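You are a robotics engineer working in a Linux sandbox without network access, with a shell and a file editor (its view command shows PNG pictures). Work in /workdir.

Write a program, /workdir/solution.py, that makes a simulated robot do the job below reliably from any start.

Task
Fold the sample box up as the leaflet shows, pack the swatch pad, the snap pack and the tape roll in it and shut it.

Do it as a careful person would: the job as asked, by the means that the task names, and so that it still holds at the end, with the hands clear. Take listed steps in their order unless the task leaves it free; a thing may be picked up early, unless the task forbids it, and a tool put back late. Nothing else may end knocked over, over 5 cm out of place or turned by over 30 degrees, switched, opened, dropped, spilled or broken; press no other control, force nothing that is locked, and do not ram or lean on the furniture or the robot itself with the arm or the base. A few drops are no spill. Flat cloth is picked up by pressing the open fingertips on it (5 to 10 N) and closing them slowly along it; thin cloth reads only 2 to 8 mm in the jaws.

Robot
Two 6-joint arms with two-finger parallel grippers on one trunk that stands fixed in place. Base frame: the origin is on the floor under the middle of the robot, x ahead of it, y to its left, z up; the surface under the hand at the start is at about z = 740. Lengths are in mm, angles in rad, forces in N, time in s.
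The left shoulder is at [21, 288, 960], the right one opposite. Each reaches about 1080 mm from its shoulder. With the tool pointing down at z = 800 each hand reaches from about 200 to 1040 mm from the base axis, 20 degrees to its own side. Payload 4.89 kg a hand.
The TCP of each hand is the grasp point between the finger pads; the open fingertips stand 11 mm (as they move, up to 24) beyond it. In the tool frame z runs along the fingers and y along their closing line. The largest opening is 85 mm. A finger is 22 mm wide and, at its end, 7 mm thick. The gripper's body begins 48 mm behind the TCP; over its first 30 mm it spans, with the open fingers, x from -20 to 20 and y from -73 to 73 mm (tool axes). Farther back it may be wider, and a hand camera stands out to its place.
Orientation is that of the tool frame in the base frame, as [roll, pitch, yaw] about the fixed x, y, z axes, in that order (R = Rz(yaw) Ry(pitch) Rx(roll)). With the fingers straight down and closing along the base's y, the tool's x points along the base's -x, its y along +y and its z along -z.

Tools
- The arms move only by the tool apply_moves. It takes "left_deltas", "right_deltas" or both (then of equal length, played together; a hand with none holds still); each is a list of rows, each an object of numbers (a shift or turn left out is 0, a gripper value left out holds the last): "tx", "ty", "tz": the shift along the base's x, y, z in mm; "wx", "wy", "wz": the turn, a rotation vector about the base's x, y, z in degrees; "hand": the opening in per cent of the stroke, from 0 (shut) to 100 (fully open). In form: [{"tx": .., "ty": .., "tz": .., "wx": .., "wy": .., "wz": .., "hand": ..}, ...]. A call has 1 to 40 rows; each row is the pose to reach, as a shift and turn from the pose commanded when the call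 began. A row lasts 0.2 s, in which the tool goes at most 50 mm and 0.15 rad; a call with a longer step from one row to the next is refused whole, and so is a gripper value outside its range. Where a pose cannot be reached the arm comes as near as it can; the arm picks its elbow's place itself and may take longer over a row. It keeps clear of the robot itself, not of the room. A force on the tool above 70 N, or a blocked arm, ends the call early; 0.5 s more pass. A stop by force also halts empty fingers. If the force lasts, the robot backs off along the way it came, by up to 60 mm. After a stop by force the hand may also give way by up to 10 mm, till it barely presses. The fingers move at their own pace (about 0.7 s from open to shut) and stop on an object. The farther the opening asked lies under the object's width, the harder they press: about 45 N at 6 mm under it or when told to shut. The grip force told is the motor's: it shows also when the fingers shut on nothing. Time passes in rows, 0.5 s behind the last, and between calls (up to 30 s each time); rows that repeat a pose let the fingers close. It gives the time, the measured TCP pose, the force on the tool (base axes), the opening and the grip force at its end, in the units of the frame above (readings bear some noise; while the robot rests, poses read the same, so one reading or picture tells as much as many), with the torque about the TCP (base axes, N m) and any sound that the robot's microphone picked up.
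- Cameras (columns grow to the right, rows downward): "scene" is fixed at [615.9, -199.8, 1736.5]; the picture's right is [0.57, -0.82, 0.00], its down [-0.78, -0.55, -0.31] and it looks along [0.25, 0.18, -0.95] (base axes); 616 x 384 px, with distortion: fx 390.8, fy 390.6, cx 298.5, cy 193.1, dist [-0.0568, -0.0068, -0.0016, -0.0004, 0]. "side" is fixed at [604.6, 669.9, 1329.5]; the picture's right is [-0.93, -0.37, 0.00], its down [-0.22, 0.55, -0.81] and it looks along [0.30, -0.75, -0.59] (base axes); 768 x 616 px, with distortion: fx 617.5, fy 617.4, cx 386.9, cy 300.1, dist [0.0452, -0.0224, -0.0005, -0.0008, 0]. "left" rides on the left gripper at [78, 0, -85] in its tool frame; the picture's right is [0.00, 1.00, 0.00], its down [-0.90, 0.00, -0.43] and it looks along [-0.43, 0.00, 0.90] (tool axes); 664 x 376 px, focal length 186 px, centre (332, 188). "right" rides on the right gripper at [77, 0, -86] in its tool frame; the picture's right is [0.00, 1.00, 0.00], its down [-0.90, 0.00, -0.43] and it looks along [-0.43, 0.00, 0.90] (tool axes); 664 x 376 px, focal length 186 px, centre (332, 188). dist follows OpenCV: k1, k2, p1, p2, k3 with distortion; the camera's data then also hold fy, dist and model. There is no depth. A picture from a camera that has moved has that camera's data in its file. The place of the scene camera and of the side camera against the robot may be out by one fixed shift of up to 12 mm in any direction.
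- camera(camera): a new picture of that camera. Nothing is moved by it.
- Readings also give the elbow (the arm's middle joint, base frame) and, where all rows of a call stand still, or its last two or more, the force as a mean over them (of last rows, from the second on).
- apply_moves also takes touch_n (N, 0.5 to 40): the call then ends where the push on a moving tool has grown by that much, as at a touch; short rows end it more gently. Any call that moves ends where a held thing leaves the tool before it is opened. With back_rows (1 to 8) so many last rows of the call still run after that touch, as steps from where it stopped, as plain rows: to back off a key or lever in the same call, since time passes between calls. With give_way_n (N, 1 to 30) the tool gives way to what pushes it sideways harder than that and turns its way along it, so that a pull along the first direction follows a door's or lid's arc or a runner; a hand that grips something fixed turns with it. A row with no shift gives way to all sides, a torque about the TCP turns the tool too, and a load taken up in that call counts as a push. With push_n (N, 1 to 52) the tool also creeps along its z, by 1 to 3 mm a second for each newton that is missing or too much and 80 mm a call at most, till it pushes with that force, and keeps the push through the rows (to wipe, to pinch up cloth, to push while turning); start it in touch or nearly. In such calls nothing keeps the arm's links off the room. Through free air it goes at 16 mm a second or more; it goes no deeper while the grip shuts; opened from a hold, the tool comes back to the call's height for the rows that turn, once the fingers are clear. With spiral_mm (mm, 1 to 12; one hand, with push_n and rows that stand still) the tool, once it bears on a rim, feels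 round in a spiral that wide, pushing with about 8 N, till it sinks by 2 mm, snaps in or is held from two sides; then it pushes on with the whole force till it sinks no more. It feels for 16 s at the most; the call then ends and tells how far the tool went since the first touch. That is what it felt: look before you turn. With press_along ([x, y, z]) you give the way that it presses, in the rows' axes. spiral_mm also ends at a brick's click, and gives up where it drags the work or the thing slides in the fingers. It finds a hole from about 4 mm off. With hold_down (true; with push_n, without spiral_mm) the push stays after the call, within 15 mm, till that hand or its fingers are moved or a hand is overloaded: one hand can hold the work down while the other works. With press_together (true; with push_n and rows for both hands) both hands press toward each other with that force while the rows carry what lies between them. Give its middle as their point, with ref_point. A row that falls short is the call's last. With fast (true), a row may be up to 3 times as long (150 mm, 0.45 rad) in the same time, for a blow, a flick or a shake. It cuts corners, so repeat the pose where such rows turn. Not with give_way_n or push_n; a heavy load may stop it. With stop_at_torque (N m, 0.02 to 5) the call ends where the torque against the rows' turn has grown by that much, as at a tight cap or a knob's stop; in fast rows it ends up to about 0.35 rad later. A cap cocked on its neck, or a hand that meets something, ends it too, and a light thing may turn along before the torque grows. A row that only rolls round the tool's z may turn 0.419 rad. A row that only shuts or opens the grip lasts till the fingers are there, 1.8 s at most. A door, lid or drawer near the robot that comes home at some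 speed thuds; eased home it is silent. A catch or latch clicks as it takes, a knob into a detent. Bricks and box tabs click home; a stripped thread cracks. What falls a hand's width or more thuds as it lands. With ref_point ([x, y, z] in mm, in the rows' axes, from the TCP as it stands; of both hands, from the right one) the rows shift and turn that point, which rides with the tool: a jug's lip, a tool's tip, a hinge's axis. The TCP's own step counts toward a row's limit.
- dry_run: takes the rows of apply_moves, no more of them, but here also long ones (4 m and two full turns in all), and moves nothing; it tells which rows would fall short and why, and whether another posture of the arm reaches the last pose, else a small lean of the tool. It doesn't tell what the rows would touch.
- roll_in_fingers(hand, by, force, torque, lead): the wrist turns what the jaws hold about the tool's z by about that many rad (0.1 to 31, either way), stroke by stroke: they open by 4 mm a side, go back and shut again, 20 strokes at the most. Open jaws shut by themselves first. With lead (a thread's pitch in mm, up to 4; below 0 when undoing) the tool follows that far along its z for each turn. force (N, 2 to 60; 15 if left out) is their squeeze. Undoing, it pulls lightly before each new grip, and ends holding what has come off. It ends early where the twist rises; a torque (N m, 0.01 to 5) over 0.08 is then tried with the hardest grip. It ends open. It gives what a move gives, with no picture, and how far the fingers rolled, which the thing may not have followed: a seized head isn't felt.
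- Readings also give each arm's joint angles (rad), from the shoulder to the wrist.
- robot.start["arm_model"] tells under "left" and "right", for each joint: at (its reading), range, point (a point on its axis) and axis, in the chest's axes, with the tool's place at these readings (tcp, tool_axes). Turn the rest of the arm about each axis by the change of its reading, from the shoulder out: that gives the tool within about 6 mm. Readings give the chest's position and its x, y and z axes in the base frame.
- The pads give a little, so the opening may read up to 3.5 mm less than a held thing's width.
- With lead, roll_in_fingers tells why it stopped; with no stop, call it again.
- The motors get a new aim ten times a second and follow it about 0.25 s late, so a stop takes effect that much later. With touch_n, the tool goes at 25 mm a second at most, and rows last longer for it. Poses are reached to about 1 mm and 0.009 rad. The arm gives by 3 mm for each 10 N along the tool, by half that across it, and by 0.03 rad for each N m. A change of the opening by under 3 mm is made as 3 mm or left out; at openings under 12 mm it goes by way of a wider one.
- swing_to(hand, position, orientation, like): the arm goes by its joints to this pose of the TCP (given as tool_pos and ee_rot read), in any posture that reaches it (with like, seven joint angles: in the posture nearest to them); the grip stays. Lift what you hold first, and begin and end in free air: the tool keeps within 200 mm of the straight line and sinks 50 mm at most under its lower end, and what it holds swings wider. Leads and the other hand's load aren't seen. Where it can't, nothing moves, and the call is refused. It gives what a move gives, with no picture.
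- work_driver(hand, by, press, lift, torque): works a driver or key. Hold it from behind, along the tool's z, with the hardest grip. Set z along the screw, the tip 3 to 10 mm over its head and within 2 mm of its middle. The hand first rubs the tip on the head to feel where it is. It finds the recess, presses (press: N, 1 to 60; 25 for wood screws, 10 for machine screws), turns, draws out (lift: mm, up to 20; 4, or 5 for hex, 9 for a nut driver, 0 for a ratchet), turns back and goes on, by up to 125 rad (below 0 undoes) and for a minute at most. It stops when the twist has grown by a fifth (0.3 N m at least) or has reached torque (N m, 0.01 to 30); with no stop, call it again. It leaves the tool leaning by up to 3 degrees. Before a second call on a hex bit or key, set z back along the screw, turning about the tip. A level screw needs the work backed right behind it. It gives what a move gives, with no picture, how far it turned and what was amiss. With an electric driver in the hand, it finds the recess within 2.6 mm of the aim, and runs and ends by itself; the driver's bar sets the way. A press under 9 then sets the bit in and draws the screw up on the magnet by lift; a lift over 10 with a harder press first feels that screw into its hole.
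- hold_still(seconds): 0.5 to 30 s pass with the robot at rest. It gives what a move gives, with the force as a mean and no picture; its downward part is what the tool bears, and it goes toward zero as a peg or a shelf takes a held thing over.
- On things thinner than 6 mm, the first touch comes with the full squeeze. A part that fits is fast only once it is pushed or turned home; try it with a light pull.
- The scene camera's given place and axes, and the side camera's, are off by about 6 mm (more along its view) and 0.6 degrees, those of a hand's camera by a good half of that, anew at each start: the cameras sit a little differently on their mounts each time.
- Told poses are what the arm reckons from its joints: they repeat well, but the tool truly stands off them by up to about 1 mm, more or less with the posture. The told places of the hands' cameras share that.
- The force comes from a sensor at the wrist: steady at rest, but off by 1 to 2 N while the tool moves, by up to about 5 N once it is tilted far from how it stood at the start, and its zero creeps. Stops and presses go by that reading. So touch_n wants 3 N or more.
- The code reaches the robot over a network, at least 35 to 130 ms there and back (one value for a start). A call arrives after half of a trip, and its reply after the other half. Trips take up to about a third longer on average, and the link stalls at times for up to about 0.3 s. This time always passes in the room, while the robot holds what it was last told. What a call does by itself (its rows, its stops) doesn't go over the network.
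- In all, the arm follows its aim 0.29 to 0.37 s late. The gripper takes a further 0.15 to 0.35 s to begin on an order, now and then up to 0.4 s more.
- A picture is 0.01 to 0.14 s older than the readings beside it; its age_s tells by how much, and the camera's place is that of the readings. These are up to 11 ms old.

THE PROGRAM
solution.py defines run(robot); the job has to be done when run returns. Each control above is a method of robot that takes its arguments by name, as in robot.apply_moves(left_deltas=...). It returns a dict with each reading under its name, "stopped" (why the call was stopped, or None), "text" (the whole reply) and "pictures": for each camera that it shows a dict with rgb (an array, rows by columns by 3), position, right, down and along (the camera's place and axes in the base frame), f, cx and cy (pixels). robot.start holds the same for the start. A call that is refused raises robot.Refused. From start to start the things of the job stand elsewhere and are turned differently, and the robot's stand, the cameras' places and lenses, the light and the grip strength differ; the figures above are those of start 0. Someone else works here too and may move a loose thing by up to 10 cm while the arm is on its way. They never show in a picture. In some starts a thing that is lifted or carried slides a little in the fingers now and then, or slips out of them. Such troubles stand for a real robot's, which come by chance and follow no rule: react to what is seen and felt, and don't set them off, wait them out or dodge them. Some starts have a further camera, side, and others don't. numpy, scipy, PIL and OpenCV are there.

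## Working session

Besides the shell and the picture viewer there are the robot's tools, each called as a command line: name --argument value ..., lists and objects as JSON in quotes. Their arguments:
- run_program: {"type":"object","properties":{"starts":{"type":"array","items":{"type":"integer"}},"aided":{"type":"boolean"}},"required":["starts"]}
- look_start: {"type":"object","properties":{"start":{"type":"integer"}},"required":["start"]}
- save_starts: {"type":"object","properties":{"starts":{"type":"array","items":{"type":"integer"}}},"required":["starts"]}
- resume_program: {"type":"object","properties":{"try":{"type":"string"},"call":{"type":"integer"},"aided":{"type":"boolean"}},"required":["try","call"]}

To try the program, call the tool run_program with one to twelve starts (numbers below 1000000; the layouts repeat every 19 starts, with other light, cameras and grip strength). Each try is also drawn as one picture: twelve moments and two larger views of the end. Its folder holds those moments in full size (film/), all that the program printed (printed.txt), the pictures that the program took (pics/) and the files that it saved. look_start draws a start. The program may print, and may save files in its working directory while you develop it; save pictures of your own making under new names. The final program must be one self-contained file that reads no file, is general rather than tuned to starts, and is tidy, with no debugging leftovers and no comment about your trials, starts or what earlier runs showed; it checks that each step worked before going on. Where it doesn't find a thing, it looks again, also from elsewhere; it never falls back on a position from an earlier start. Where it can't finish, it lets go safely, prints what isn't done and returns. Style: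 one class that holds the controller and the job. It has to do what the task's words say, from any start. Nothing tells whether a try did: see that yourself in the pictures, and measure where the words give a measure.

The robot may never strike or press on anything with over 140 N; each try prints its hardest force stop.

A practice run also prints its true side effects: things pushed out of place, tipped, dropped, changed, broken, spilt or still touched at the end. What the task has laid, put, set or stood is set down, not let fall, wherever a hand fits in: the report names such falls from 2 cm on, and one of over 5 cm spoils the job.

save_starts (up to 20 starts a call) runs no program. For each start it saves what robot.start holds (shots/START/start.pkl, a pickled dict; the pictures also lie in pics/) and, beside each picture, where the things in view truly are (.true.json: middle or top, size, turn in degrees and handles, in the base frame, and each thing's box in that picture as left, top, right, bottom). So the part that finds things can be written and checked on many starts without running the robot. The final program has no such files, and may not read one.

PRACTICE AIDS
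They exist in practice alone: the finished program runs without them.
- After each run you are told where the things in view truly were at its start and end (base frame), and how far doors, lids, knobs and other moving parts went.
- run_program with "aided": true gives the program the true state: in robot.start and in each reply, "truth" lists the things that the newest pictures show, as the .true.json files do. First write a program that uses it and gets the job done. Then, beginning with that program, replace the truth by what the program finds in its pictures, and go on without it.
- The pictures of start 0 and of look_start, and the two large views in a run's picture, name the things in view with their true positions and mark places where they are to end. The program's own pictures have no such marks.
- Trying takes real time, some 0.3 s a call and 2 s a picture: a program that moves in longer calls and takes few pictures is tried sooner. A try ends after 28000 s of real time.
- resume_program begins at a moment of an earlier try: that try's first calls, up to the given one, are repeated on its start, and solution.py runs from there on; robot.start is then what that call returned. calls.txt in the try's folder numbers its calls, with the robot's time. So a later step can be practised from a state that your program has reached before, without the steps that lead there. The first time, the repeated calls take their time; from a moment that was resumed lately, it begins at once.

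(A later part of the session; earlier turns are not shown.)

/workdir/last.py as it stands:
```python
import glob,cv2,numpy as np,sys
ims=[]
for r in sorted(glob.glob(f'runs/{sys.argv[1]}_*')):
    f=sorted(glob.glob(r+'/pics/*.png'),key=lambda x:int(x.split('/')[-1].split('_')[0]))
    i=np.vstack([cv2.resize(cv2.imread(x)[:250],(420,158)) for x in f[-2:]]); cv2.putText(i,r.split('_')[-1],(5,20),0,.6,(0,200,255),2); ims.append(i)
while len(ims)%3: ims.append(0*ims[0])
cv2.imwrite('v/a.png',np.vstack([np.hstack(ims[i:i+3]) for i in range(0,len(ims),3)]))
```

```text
truly, parts that move: sample box lid flap turns from 90 (shut) to 0 (open) degrees: 0 at the start, 0 to 107 on the way, 87.2 at the end; sample box inner wall turns from 90 (shut) to 0 (open) degrees: -0 at the start, -0 to 108.8 on the way, 89.3 at the end; sample box lid turns from 90 (shut) to 0 (open) degrees: 0 at the start, -0.4 to 92.4 on the way, 92.4 at the end; sample box left lid wing turns from 90 (shut) to 0 (open) degrees: 0 at the start, 0 to 153.8 on the way, 89.3 at the end; sample box wall top turns from 90 (shut) to 0 (open) degrees: -0 at the start, -0 to 106.2 on the way, 89.9 at the end; sample box left front ear turns from 90 (shut) to 0 (open) degrees: -0 at the start, -7.7 to 143.6 on the way, 89.6 at the end; sample box front wall turns from 90 (shut) to 0 (open) degrees: -0 at the start, -0 to 90.8 on the way, 89.4 at the end; sample box right lid wing turns from 90 (shut) to 0 (open) degrees: 0 at the start, 0 to 153.9 on the way, 91.2 at the end
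The box is folded, packed and shut.

start 1903: the program ran to its end; ended at 1205 s after 595 calls; force stops 0; side effects: none; picture: runs/076_start1903/film.png
truly, at the start (base frame, mm): sample box middle [764.0, -177.0, 741.0], turned -20.0 degrees; swatch pad middle [808.0, 290.0, 749.0], turned -75.0 degrees; sample box inside top [765.0, -176.0, 743.0], turned -20.0 degrees; snap pack middle [819.0, -486.0, 749.0], turned 138.0 degrees; tape roll middle [1030.0, -275.0, 750.0], turned 110.0 degrees; sample box left lid wing middle [741.0, 57.0, 741.0], turned to 0.0 degrees (shut 90.0, open 0.0); sample box left front ear middle [622.0, -240.0, 741.0], turned to -0.0 degrees (shut 90.0, open 0.0); sample box left back ear middle [695.0, -39.0, 741.0], turned to 0.0 degrees (shut 90.0, open 0.0); sample box inner wall middle [708.0, -332.0, 741.0], turned to -0.0 degrees (shut 90.0, open 0.0); sample box wall top middle [718.0, -305.0, 741.0], turned to -0.0 degrees (shut 90.0, open 0.0); sample box front wall middle [728.0, -278.0, 741.0], turned to -0.0 degrees (shut 90.0, open 0.0); sample box left side middle [659.0, -139.0, 741.0], turned to 0.0 degrees (shut 90.0, open 0.0); sample box lid middle [836.0, 19.0, 741.0], turned to 0.0 degrees (shut 90.0, open 0.0); sample box lid flap middle [869.0, 111.0, 741.0], turned to 0.0 degrees (shut 90.0, open 0.0); sample box back wall middle [801.0, -76.0, 741.0], turned to -0.0 degrees (shut 90.0, open 0.0); sample box right front ear middle [833.0, -317.0, 741.0], turned to -0.0 degrees (shut 90.0, open 0.0)
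truly, at the end (base frame, mm): sample box middle [713.0, -78.0, 741.0], turned -3.0 degrees; swatch pad middle [677.0, -87.0, 752.0], turned -89.0 degrees; sample box inside top [713.0, -76.0, 743.0], turned -3.0 degrees; snap pack middle [744.0, -105.0, 752.0], turned 88.0 degrees; tape roll middle [745.0, -41.0, 753.0], turned -178.0 degrees; sample box wall top middle [710.0, -156.0, 793.0], turned to 89.8 degrees (shut 90.0, open 0.0); sample box front wall middle [710.0, -160.0, 767.0], turned to 89.4 degrees (shut 90.0, open 0.0); sample box right front ear middle [767.0, -159.0, 767.0], turned to 89.6 degrees (shut 90.0, open 0.0); sample box inner wall middle [710.0, -152.0, 767.0], turned to 89.4 degrees (shut 90.0, open 0.0); sample box lid flap middle [710.0, -148.0, 770.0], turned to 86.6 degrees (shut 90.0, open 0.0); sample box left front ear middle [652.0, -154.0, 767.0], turned to 89.6 degrees (shut 90.0, open 0.0); sample box lid middle [714.0, -71.0, 792.0], turned to 93.1 degrees (shut 90.0, open 0.0); sample box right lid wing middle [795.0, -77.0, 772.0], turned to 89.7 degrees (shut 90.0, open 0.0); sample box right side middle [800.0, -82.0, 767.0], turned to 89.4 degrees (shut 90.0, open 0.0); sample box left lid wing middle [631.0, -70.0, 772.0], turned to 89.9 degrees (shut 90.0, open 0.0); sample box left side middle [626.0, -74.0, 767.0], turned to 89.4 degrees (shut 90.0, open 0.0)
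truly, parts that move: sample box left lid wing turns from 90 (shut) to 0 (open) degrees: 0 at the start, 0 to 152.4 on the way, 89.9 at the end; sample box left front ear turns from 90 (shut) to 0 (open) degrees: -0 at the start, -7.9 to 145.2 on the way, 89.6 at the end; sample box left back ear turns from 90 (shut) to 0 (open) degrees: 0 at the start, -7.9 to 160.4 on the way, 89.5 at the end; sample box inner wall turns from 90 (shut) to 0 (open) degrees: -0 at the start, -0 to 108.7 on the way, 89.4 at the end; sample box wall top turns from 90 (shut) to 0 (open) degrees: -0 at the start, -0 to 108.2 on the way, 89.8 at the end; sample box front wall turns from 90 (shut) to 0 (open) degrees: -0 at the start, -0 to 90.8 on the way, 89.4 at the end; sample box left side turns from 90 (shut) to 0 (open) degrees: 0 at the start, 0 to 138.4 on the way, 89.4 at the end; sample box lid turns from 90 (shut) to 0 (open) degrees: 0 at the start, -1 to 93.1 on the way, 93.1 at the end
The box is folded, packed and shut.

start 1904: the program ran to its end; ended at 1075 s after 518 calls; force stops 0; side effects: none; picture: runs/076_start1904/film.png
truly, at the start (base frame, mm): sample box middle [761.0, -212.0, 741.0], turned 1.0 degrees; swatch pad middle [812.0, 264.0, 749.0], turned -47.0 degrees; sample box inside top [761.0, -210.0, 743.0], turned 1.0 degrees; snap pack middle [665.0, -531.0, 749.0], turned 14.0 degrees; tape roll middle [929.0, -457.0, 750.0], turned 35.0 degrees; sample box left lid wing middle [657.0, 0.0, 741.0], turned to 0.0 degrees (shut 90.0, open 0.0); sample box lid flap middle [757.0, 95.0, 741.0], turned to 0.0 degrees (shut 90.0, open 0.0); sample box lid middle [759.0, -2.0, 741.0], turned to 0.0 degrees (shut 90.0, open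 0.0); sample box left back ear middle [648.0, -106.0, 741.0], turned to 0.0 degrees (shut 90.0, open 0.0); sample box back wall middle [760.0, -104.0, 741.0], turned to -0.0 degrees (shut 90.0, open 0.0); sample box left front ear middle [651.0, -320.0, 741.0], turned to -0.0 degrees (shut 90.0, open 0.0); sample box right lid wing middle [860.0, 2.0, 741.0], turned to 0.0 degrees (shut 90.0, open 0.0); sample box inner wall middle [763.0, -376.0, 741.0], turned to -0.0 degrees (shut 90.0, open 0.0); sample box right back ear middle [872.0, -103.0, 741.0], turned to 0.0 degrees (shut 90.0, open 0.0); sample box left side middle [649.0, -213.0, 741.0], turned to 0.0 degrees (shut 90.0, open 0.0); sample box wall top middle [763.0, -348.0, 741.0], turned to -0.0 degrees (shut 90.0, open 0.0)
truly, at the end (base frame, mm): sample box middle [625.0, -78.0, 741.0], turned 1.0 degrees; swatch pad middle [593.0, -92.0, 752.0], turned -90.0 degrees; sample box inside top [625.0, -77.0, 743.0], turned 1.0 degrees; snap pack middle [658.0, -105.0, 752.0], turned 91.0 degrees; tape roll middle [655.0, -38.0, 753.0], turned -51.0 degrees; sample box wall top middle [626.0, -157.0, 793.0], turned to 90.4 degrees (shut 90.0, open 0.0); sample box front wall middle [626.0, -160.0, 767.0], turned to 89.4 degrees (shut 90.0, open 0.0); sample box right front ear middle [684.0, -156.0, 767.0], turned to 89.6 degrees (shut 90.0, open 0.0); sample box inner wall middle [626.0, -153.0, 767.0], turned to 88.8 degrees (shut 90.0, open 0.0); sample box lid flap middle [626.0, -149.0, 771.0], turned to 87.0 degrees (shut 90.0, open 0.0); sample box left front ear middle [569.0, -158.0, 767.0], turned to 89.6 degrees (shut 90.0, open 0.0); sample box lid middle [625.0, -71.0, 792.0], turned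 to 92.7 degrees (shut 90.0, open 0.0); sample box right lid wing middle [707.0, -73.0, 773.0], turned to 90.7 degrees (shut 90.0, open 0.0); sample box right side middle [712.0, -77.0, 767.0], turned to 89.3 degrees (shut 90.0, open 0.0); sample box left lid wing middle [543.0, -76.0, 773.0], turned to 89.6 degrees (shut 90.0, open 0.0); sample box left side middle [538.0, -80.0, 767.0], turned to 89.3 degrees (shut 90.0, open 0.0)
truly, parts that move: sample box left lid wing turns from 90 (shut) to 0 (open) degrees: 0 at the start, 0 to 154.2 on the way, 89.6 at the end; sample box lid flap turns from 90 (shut) to 0 (open) degrees: 0 at the start, 0 to 105.8 on the way, 87 at the end; sample box lid turns from 90 (shut) to 0 (open) degrees: 0 at the start, -0.9 to 92.7 on the way, 92.7 at the end; sample box left back ear turns from 90 (shut) to 0 (open) degrees: 0 at the start, -6.7 to 159.6 on the way, 89.4 at the end; sample box back wall turns from 90 (shut) to 0 (open) degrees: -0 at the start, -0.3 to 90.7 on the way, 87.5 at the end; sample box left front ear turns from 90 (shut) to 0 (open) degrees: -0 at the start, -6.7 to 143 on the way, 89.6 at the end; sample box right lid wing turns from 90 (shut) to 0 (open) degrees: 0 at the start, 0 to 153.2 on the way, 90.7 at the end; sample box inner wall turns from 90 (shut) to 0 (open) degrees: -0 at the start, -0 to 108 on the way, 88.8 at the end
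The box is folded, packed and shut.

start 1905: the program ran to its end; ended at 1105 s after 518 calls; force stops 0; side effects: none; picture: runs/076_start1905/film.png
truly, at the start (base frame, mm): sample box middle [711.0, -153.0, 741.0], turned 1.0 degrees; swatch pad middle [892.0, 331.0, 749.0], turned 13.0 degrees; sample box inside top [710.0, -151.0, 743.0], turned 1.0 degrees; snap pack middle [946.0, -335.0, 749.0], turned -39.0 degrees; tape roll middle [912.0, -209.0, 750.0], turned 45.0 degrees; sample box lid flap middle [706.0, 154.0, 741.0], turned to 0.0 degrees (shut 90.0, open 0.0); sample box lid middle [707.0, 57.0, 741.0], turned to 0.0 degrees (shut 90.0, open 0.0); sample box inner wall middle [713.0, -317.0, 741.0], turned to -0.0 degrees (shut 90.0, open 0.0); sample box left lid wing middle [606.0, 58.0, 741.0], turned to 0.0 degrees (shut 90.0, open 0.0); sample box wall top middle [712.0, -289.0, 741.0], turned to -0.0 degrees (shut 90.0, open 0.0); sample box right lid wing middle [809.0, 61.0, 741.0], turned to 0.0 degrees (shut 90.0, open 0.0); sample box front wall middle [712.0, -260.0, 741.0], turned to -0.0 degrees (shut 90.0, open 0.0); sample box left front ear middle [600.0, -262.0, 741.0], turned to -0.0 degrees (shut 90.0, open 0.0); sample box right front ear middle [824.0, -258.0, 741.0], turned to -0.0 degrees (shut 90.0, open 0.0); sample box back wall middle [709.0, -45.0, 741.0], turned to -0.0 degrees (shut 90.0, open 0.0); sample box left back ear middle [597.0, -47.0, 741.0], turned to 0.0 degrees (shut 90.0, open 0.0)
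truly, at the end (base frame, mm): sample box middle [633.0, -79.0, 741.0], turned -4.0 degrees; swatch pad middle [600.0, -89.0, 752.0], turned 86.0 degrees; sample box inside top [633.0, -77.0, 743.0], turned -4.0 degrees; snap pack middle [663.0, -107.0, 752.0], turned -94.0 degrees; tape roll middle [667.0, -43.0, 753.0], turned 128.0 degrees; sample box wall top middle [628.0, -157.0, 793.0], turned to 90.4 degrees (shut 90.0, open 0.0); sample box front wall middle [628.0, -160.0, 767.0], turned to 89.4 degrees (shut 90.0, open 0.0); sample box right front ear middle [685.0, -161.0, 767.0], turned to 89.6 degrees (shut 90.0, open 0.0); sample box inner wall middle [628.0, -153.0, 767.0], turned to 88.8 degrees (shut 90.0, open 0.0); sample box lid flap middle [628.0, -149.0, 771.0], turned to 87.0 degrees (shut 90.0, open 0.0); sample box left front ear middle [570.0, -153.0, 767.0], turned to 89.6 degrees (shut 90.0, open 0.0); sample box lid middle [634.0, -72.0, 792.0], turned to 92.7 degrees (shut 90.0, open 0.0); sample box right lid wing middle [715.0, -80.0, 772.0], turned to 90.2 degrees (shut 90.0, open 0.0); sample box right side middle [720.0, -85.0, 767.0], turned to 89.3 degrees (shut 90.0, open 0.0); sample box left lid wing middle [551.0, -69.0, 772.0], turned to 89.2 degrees (shut 90.0, open 0.0); sample box left side middle [546.0, -73.0, 767.0], turned to 89.3 degrees (shut 90.0, open 0.0)
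truly, parts that move: sample box lid flap turns from 90 (shut) to 0 (open) degrees: 0 at the start, 0 to 104.1 on the way, 87 at the end; sample box lid turns from 90 (shut) to 0 (open) degrees: 0 at the start, -0.9 to 92.7 on the way, 92.7 at the end; sample box inner wall turns from 90 (shut) to 0 (open) degrees: -0 at the start, -0 to 107 on the way, 88.8 at the end; sample box left lid wing turns from 90 (shut) to 0 (open) degrees: 0 at the start, 0 to 151.6 on the way, 89.2 at the end; sample box wall top turns from 90 (shut) to 0 (open) degrees: -0 at the start, -0 to 111.1 on the way, 90.4 at the end; sample box right lid wing turns from 90 (shut) to 0 (open) degrees: 0 at the start, 0 to 152.3 on the way, 90.2 at the end; sample box front wall turns from 90 (shut) to 0 (open) degrees: -0 at the start, -0 to 90.8 on the way, 89.4 at the end; sample box left front ear turns from 90 (shut) to 0 (open) degrees: -0 at the start, -6.2 to 142.6 on the way, 89.6 at the end
The box is folded, packed and shut.

start 1906: the program ran to its end; ended at 1191 s after 562 calls; force stops 0; side effects: none; picture: runs/076_start1906/film.png
truly, at the start (base frame, mm): sample box middle [768.0, 2.0, 741.0], turned 15.0 degrees; swatch pad middle [723.0, 400.0, 749.0], turned -155.0 degrees; sample box inside top [768.0, 3.0, 743.0], turned 15.0 degrees; snap pack middle [628.0, -248.0, 749.0], turned -104.0 degrees; tape roll middle [970.0, -359.0, 750.0], turned -141.0 degrees; sample box left lid wing middle [616.0, 181.0, 741.0], turned to 0.0 degrees (shut 90.0, open 0.0); sample box lid flap middle [690.0, 298.0, 741.0], turned to 0.0 degrees (shut 90.0, open 0.0); sample box lid middle [715.0, 204.0, 741.0], turned to 0.0 degrees (shut 90.0, open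 0.0); sample box left back ear middle [633.0, 76.0, 741.0], turned to 0.0 degrees (shut 90.0, open 0.0); sample box left front ear middle [688.0, -131.0, 741.0], turned to -0.0 degrees (shut 90.0, open 0.0); sample box back wall middle [741.0, 105.0, 741.0], turned to -0.0 degrees (shut 90.0, open 0.0); sample box inner wall middle [811.0, -157.0, 741.0], turned to -0.0 degrees (shut 90.0, open 0.0); sample box wall top middle [803.0, -130.0, 741.0], turned to -0.0 degrees (shut 90.0, open 0.0); sample box right lid wing middle [812.0, 233.0, 741.0], turned to 0.0 degrees (shut 90.0, open 0.0); sample box front wall middle [796.0, -102.0, 741.0], turned to -0.0 degrees (shut 90.0, open 0.0); sample box left side middle [660.0, -27.0, 741.0], turned to 0.0 degrees (shut 90.0, open 0.0)
truly, at the end (base frame, mm): sample box middle [641.0, -67.0, 741.0], turned 2.0 degrees; swatch pad middle [609.0, -80.0, 752.0], turned -89.0 degrees; sample box inside top [641.0, -66.0, 743.0], turned 2.0 degrees; snap pack middle [673.0, -92.0, 752.0], turned -88.0 degrees; tape roll middle [672.0, -26.0, 753.0], turned 130.0 degrees; sample box wall top middle [644.0, -146.0, 792.0], turned to 90.6 degrees (shut 90.0, open 0.0); sample box front wall middle [644.0, -149.0, 767.0], turned to 89.4 degrees (shut 90.0, open 0.0); sample box right front ear middle [702.0, -144.0, 767.0], turned to 89.6 degrees (shut 90.0, open 0.0); sample box inner wall middle [644.0, -142.0, 767.0], turned to 88.6 degrees (shut 90.0, open 0.0); sample box lid flap middle [644.0, -137.0, 771.0], turned to 87.2 degrees (shut 90.0, open 0.0); sample box left front ear middle [587.0, -148.0, 767.0], turned to 89.6 degrees (shut 90.0, open 0.0); sample box lid middle [641.0, -60.0, 792.0], turned to 92.5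 degrees (shut 90.0, open 0.0); sample box right lid wing middle [722.0, -61.0, 773.0], turned to 92.9 degrees (shut 90.0, open 0.0); sample box right side middle [728.0, -64.0, 767.0], turned to 89.3 degrees (shut 90.0, open 0.0); sample box left lid wing middle [559.0, -66.0, 773.0], turned to 89.7 degrees (shut 90.0, open 0.0); sample box left side middle [555.0, -70.0, 767.0], turned to 89.3 degrees (shut 90.0, open 0.0)
truly, parts that move: sample box left lid wing turns from 90 (shut) to 0 (open) degrees: 0 at the start, 0 to 156.3 on the way, 89.7 at the end; sample box lid flap turns from 90 (shut) to 0 (open) degrees: 0 at the start, 0 to 108.1 on the way, 87.2 at the end; sample box lid turns from 90 (shut) to 0 (open) degrees: 0 at the start, -1.4 to 92.5 on the way, 92.5 at the end; sample box left back ear turns from 90 (shut) to 0 (open) degrees: 0 at the start, -7.3 to 160.2 on the way, 89.4 at the end; sample box left front ear turns from 90 (shut) to 0 (open) degrees: -0 at the start, -7.3 to 144.1 on the way, 89.6 at the end; sample box back wall turns from 90 (shut) to 0 (open) degrees: -0 at the start, -0.2 to 90.7 on the way, 87.5 at the end; sample box inner wall turns from 90 (shut) to 0 (open) degrees: -0 at the start, -0 to 108.2 on the way, 88.6 at the end; sample box wall top turns from 90 (shut) to 0 (open) degrees: -0 at the start, -0 to 108.8 on the way, 90.6 at the end
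The box is folded, packed and shut.

start 1907: the program ran to its end; ended at 1114 s after 517 calls; force stops 0; side effects: none; picture: runs/076_start1907/film.png
truly, at the start (base frame, mm): sample box middle [724.0, -302.0, 741.0], turned -10.0 degrees; swatch pad middle [989.0, 81.0, 749.0], turned 164.0 degrees; sample box inside top [724.0, -300.0, 743.0], turned -10.0 degrees; snap pack middle [579.0, -532.0, 749.0], turned 160.0 degrees; tape roll middle [749.0, -585.0, 750.0], turned -145.0 degrees; sample box inner wall middle [696.0, -464.0, 741.0], turned to -0.0 degrees (shut 90.0, open 0.0); sample box left front ear middle [596.0, -389.0, 741.0], turned to -0.0 degrees (shut 90.0, open 0.0); sample box wall top middle [701.0, -436.0, 741.0], turned to -0.0 degrees (shut 90.0, open 0.0); sample box left lid wing middle [659.0, -75.0, 741.0], turned to 0.0 degrees (shut 90.0, open 0.0); sample box lid flap middle [775.0, 1.0, 741.0], turned to 0.0 degrees (shut 90.0, open 0.0); sample box front wall middle [706.0, -408.0, 741.0], turned to -0.0 degrees (shut 90.0, open 0.0); sample box lid middle [759.0, -95.0, 741.0], turned to 0.0 degrees (shut 90.0, open 0.0); sample box left back ear middle [631.0, -178.0, 741.0], turned to 0.0 degrees (shut 90.0, open 0.0); sample box left side middle [613.0, -283.0, 741.0], turned to 0.0 degrees (shut 90.0, open 0.0); sample box right front ear middle [816.0, -427.0, 741.0], turned to -0.0 degrees (shut 90.0, open 0.0); sample box back wall middle [742.0, -196.0, 741.0], turned to -0.0 degrees (shut 90.0, open 0.0)
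truly, at the end (base frame, mm): sample box middle [634.0, -78.0, 741.0], turned -5.0 degrees; swatch pad middle [601.0, -89.0, 752.0], turned 84.0 degrees; sample box inside top [634.0, -77.0, 743.0], turned -5.0 degrees; snap pack middle [664.0, -105.0, 752.0], turned 84.0 degrees; tape roll middle [668.0, -42.0, 753.0], turned -60.0 degrees; sample box wall top middle [627.0, -157.0, 793.0], turned to 89.2 degrees (shut 90.0, open 0.0); sample box front wall middle [627.0, -160.0, 767.0], turned to 89.4 degrees (shut 90.0, open 0.0); sample box right front ear middle [685.0, -161.0, 767.0], turned to 89.6 degrees (shut 90.0, open 0.0); sample box inner wall middle [628.0, -153.0, 767.0], turned to 90.0 degrees (shut 90.0, open 0.0); sample box lid flap middle [628.0, -148.0, 771.0], turned to 87.0 degrees (shut 90.0, open 0.0); sample box left front ear middle [570.0, -151.0, 767.0], turned to 89.6 degrees (shut 90.0, open 0.0); sample box lid middle [635.0, -71.0, 792.0], turned to 92.7 degrees (shut 90.0, open 0.0); sample box right lid wing middle [716.0, -81.0, 772.0], turned to 91.4 degrees (shut 90.0, open 0.0); sample box right side middle [721.0, -86.0, 767.0], turned to 89.3 degrees (shut 90.0, open 0.0); sample box left lid wing middle [553.0, -67.0, 772.0], turned to 89.5 degrees (shut 90.0, open 0.0); sample box left side middle [548.0, -71.0, 767.0], turned to 89.3 degrees (shut 90.0, open 0.0)
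truly, parts that move: sample box inner wall turns from 90 (shut) to 0 (open) degrees: -0 at the start, -0 to 109.5 on the way, 90 at the end; sample box left front ear turns from 90 (shut) to 0 (open) degrees: -0 at the start, -7.2 to 142.2 on the way, 89.6 at the end; sample box wall top turns from 90 (shut) to 0 (open) degrees: -0 at the start, -0 to 107.2 on the way, 89.2 at the end; sample box left lid wing turns from 90 (shut) to 0 (open) degrees: 0 at the start, 0 to 152.2 on the way, 89.5 at the end; sample box lid flap turns from 90 (shut) to 0 (open) degrees: 0 at the start, 0 to 104.6 on the way, 87 at the end; sample box front wall turns from 90 (shut) to 0 (open) degrees: -0 at the start, -0 to 90.9 on the way, 89.4 at the end; sample box lid turns from 90 (shut) to 0 (open) degrees: 0 at the start, -0.8 to 92.7 on the way, 92.7 at the end; sample box left back ear turns from 90 (shut) to 0 (open) degrees: 0 at the start, -7.1 to 158.6 on the way, 89.5 at the end
The box is folded, packed and shut.

start 1908: the program ran to its end; ended at 1137 s after 539 calls; force stops 0; side effects: none; picture: runs/076_start1908/film.png
truly, at the start (base frame, mm): sample box middle [813.0, -160.0, 741.0], turned 43.0 degrees; swatch pad middle [897.0, 142.0, 749.0], turned 29.0 degrees; sample box inside top [812.0, -159.0, 743.0], turned 43.0 degrees; snap pack middle [875.0, -561.0, 749.0], turned -17.0 degrees; tape roll middle [877.0, -400.0, 750.0], turned 39.0 degrees; sample box lid flap middle [602.0, 63.0, 741.0], turned to 0.0 degrees (shut 90.0, open 0.0); sample box right lid wing middle [741.0, 64.0, 741.0], turned to 0.0 degrees (shut 90.0, open 0.0); sample box lid middle [669.0, -8.0, 741.0], turned to -0.0 degrees (shut 90.0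, open 0.0); sample box left lid wing middle [593.0, -76.0, 741.0], turned to 0.0 degrees (shut 90.0, open 0.0); sample box back wall middle [739.0, -82.0, 741.0], turned to -0.0 degrees (shut 90.0, open 0.0); sample box right back ear middle [821.0, -5.0, 741.0], turned to 0.0 degrees (shut 90.0, open 0.0); sample box left back ear middle [659.0, -160.0, 741.0], turned to 0.0 degrees (shut 90.0, open 0.0); sample box right side middle [895.0, -83.0, 741.0], turned to -0.0 degrees (shut 90.0, open 0.0); sample box left side middle [732.0, -237.0, 741.0], turned to 0.0 degrees (shut 90.0, open 0.0); sample box left front ear middle [806.0, -315.0, 741.0], turned to -0.0 degrees (shut 90.0, open 0.0); sample box front wall middle [887.0, -238.0, 741.0], turned to -0.0 degrees (shut 90.0, open 0.0)
truly, at the end (base frame, mm): sample box middle [731.0, -78.0, 741.0], turned 2.0 degrees; swatch pad middle [698.0, -92.0, 752.0], turned 91.0 degrees; sample box inside top [731.0, -77.0, 743.0], turned 2.0 degrees; snap pack middle [764.0, -102.0, 752.0], turned -88.0 degrees; tape roll middle [759.0, -40.0, 753.0], turned 128.0 degrees; sample box wall top middle [734.0, -157.0, 793.0], turned to 90.4 degrees (shut 90.0, open 0.0); sample box front wall middle [734.0, -160.0, 767.0], turned to 89.4 degrees (shut 90.0, open 0.0); sample box right front ear middle [792.0, -154.0, 767.0], turned to 89.6 degrees (shut 90.0, open 0.0); sample box inner wall middle [734.0, -153.0, 767.0], turned to 88.8 degrees (shut 90.0, open 0.0); sample box lid flap middle [734.0, -149.0, 771.0], turned to 87.2 degrees (shut 90.0, open 0.0); sample box left front ear middle [677.0, -159.0, 767.0], turned to 89.6 degrees (shut 90.0, open 0.0); sample box lid middle [730.0, -71.0, 792.0], turned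 to 92.5 degrees (shut 90.0, open 0.0); sample box right lid wing middle [812.0, -71.0, 773.0], turned to 90.3 degrees (shut 90.0, open 0.0); sample box right side middle [817.0, -75.0, 767.0], turned to 89.3 degrees (shut 90.0, open 0.0); sample box left lid wing middle [649.0, -78.0, 773.0], turned to 89.9 degrees (shut 90.0, open 0.0); sample box left side middle [644.0, -82.0, 767.0], turned to 89.3 degrees (shut 90.0, open 0.0)
truly, parts that move: sample box lid flap turns from 90 (shut) to 0 (open) degrees: 0 at the start, 0 to 105.6 on the way, 87.2 at the end; sample box right lid wing turns from 90 (shut) to 0 (open) degrees: 0 at the start, 0 to 152.5 on the way, 90.3 at the end; sample box lid turns from 90 (shut) to 0 (open) degrees: -0 at the start, -0.7 to 92.5 on the way, 92.5 at the end; sample box left lid wing turns from 90 (shut) to 0 (open) degrees: 0 at the start, 0 to 152.6 on the way, 89.9 at the end; sample box back wall turns from 90 (shut) to 0 (open) degrees: -0 at the start, -0.1 to 90.7 on the way, 87.5 at the end; sample box right back ear turns from 90 (shut) to 0 (open) degrees: 0 at the start, -6.9 to 157.7 on the way, 89.4 at the end; sample box left back ear turns from 90 (shut) to 0 (open) degrees: 0 at the start, -7.7 to 160.8 on the way, 89.4 at the end; sample box right side turns from 90 (shut) to 0 (open) degrees: -0 at the start, -0 to 137.9 on the way, 89.3 at the end
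The box is folded, packed and shut.

start 1909: the program ran to its end; ended at 1156 s after 545 calls; force stops 0; side effects: none; picture: runs/076_start1909/film.png
truly, at the start (base frame, mm): sample box middle [814.0, -17.0, 741.0], turned 155.0 degrees; swatch pad middle [862.0, 277.0, 749.0], turned -110.0 degrees; sample box inside top [813.0, -19.0, 743.0], turned 155.0 degrees; snap pack middle [706.0, -555.0, 749.0], turned -120.0 degrees; tape roll middle [768.0, -432.0, 750.0], turned -3.0 degrees; sample box lid flap middle [686.0, -296.0, 741.0], turned to 0.0 degrees (shut 90.0, open 0.0); sample box right lid wing middle [633.0, -168.0, 741.0], turned to 0.0 degrees (shut 90.0, open 0.0); sample box lid middle [727.0, -207.0, 741.0], turned to 0.0 degrees (shut 90.0, open 0.0); sample box right side middle [712.0, 30.0, 741.0], turned to 0.0 degrees (shut 90.0, open 0.0); sample box right front ear middle [757.0, 127.0, 741.0], turned to -0.0 degrees (shut 90.0, open 0.0); sample box left lid wing middle [818.0, -253.0, 741.0], turned to 0.0 degrees (shut 90.0, open 0.0); sample box right back ear middle [668.0, -68.0, 741.0], turned to 0.0 degrees (shut 90.0, open 0.0); sample box back wall middle [769.0, -115.0, 741.0], turned to -0.0 degrees (shut 90.0, open 0.0); sample box front wall middle [859.0, 81.0, 741.0], turned to -0.0 degrees (shut 90.0, open 0.0); sample box wall top middle [871.0, 107.0, 741.0], turned to -0.0 degrees (shut 90.0, open 0.0); sample box inner wall middle [882.0, 133.0, 741.0], turned to -0.0 degrees (shut 90.0, open 0.0)
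truly, at the end (base frame, mm): sample box middle [667.0, 78.0, 741.0], turned 178.0 degrees; swatch pad middle [635.0, 91.0, 752.0], turned -91.0 degrees; sample box inside top [667.0, 76.0, 743.0], turned 178.0 degrees; snap pack middle [699.0, 102.0, 752.0], turned -92.0 degrees; tape roll middle [696.0, 37.0, 753.0], turned 86.0 degrees; sample box wall top middle [670.0, 156.0, 793.0], turned to 90.5 degrees (shut 90.0, open 0.0); sample box front wall middle [671.0, 159.0, 767.0], turned to 89.4 degrees (shut 90.0, open 0.0); sample box left front ear middle [728.0, 154.0, 767.0], turned to 89.6 degrees (shut 90.0, open 0.0); sample box inner wall middle [670.0, 152.0, 767.0], turned to 88.8 degrees (shut 90.0, open 0.0); sample box lid flap middle [670.0, 148.0, 772.0], turned to 87.3 degrees (shut 90.0, open 0.0); sample box right front ear middle [613.0, 158.0, 767.0], turned to 89.6 degrees (shut 90.0, open 0.0); sample box lid middle [667.0, 71.0, 793.0], turned to 92.4 degrees (shut 90.0, open 0.0); sample box left lid wing middle [749.0, 70.0, 773.0], turned to 90.5 degrees (shut 90.0, open 0.0); sample box left side middle [754.0, 74.0, 767.0], turned to 89.3 degrees (shut 90.0, open 0.0); sample box right lid wing middle [585.0, 77.0, 773.0], turned to 89.7 degrees (shut 90.0, open 0.0); sample box right side middle [580.0, 81.0, 767.0], turned to 89.3 degrees (shut 90.0, open 0.0)
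truly, parts that move: sample box lid flap turns from 90 (shut) to 0 (open) degrees: 0 at the start, 0 to 105.8 on the way, 87.3 at the end; sample box right lid wing turns from 90 (shut) to 0 (open) degrees: 0 at the start, 0 to 152.7 on the way, 89.7 at the end; sample box lid turns from 90 (shut) to 0 (open) degrees: 0 at the start, -1.1 to 92.4 on the way, 92.4 at the end; sample box right side turns from 90 (shut) to 0 (open) degrees: 0 at the start, 0 to 138.2 on the way, 89.3 at the end; sample box right front ear turns from 90 (shut) to 0 (open) degrees: -0 at the start, -7.4 to 145 on the way, 89.6 at the end; sample box left lid wing turns from 90 (shut) to 0 (open) degrees: 0 at the start, 0 to 152.7 on the way, 90.5 at the end; sample box right back ear turns from 90 (shut) to 0 (open) degrees: 0 at the start, -7.4 to 161.3 on the way, 89.4 at the end; sample box back wall turns from 90 (shut) to 0 (open) degrees: -0 at the start, -0.2 to 90.7 on the way, 87.5 at the end
The box is folded, packed and shut.
```

```bash
cd /workdir && cmp core.py solution.py && cmp core_v7.py solution.py && echo same; ls runs | tail -3; python last.py 076
```

```text
same
076_start1907
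076_start1908
076_start1909
```

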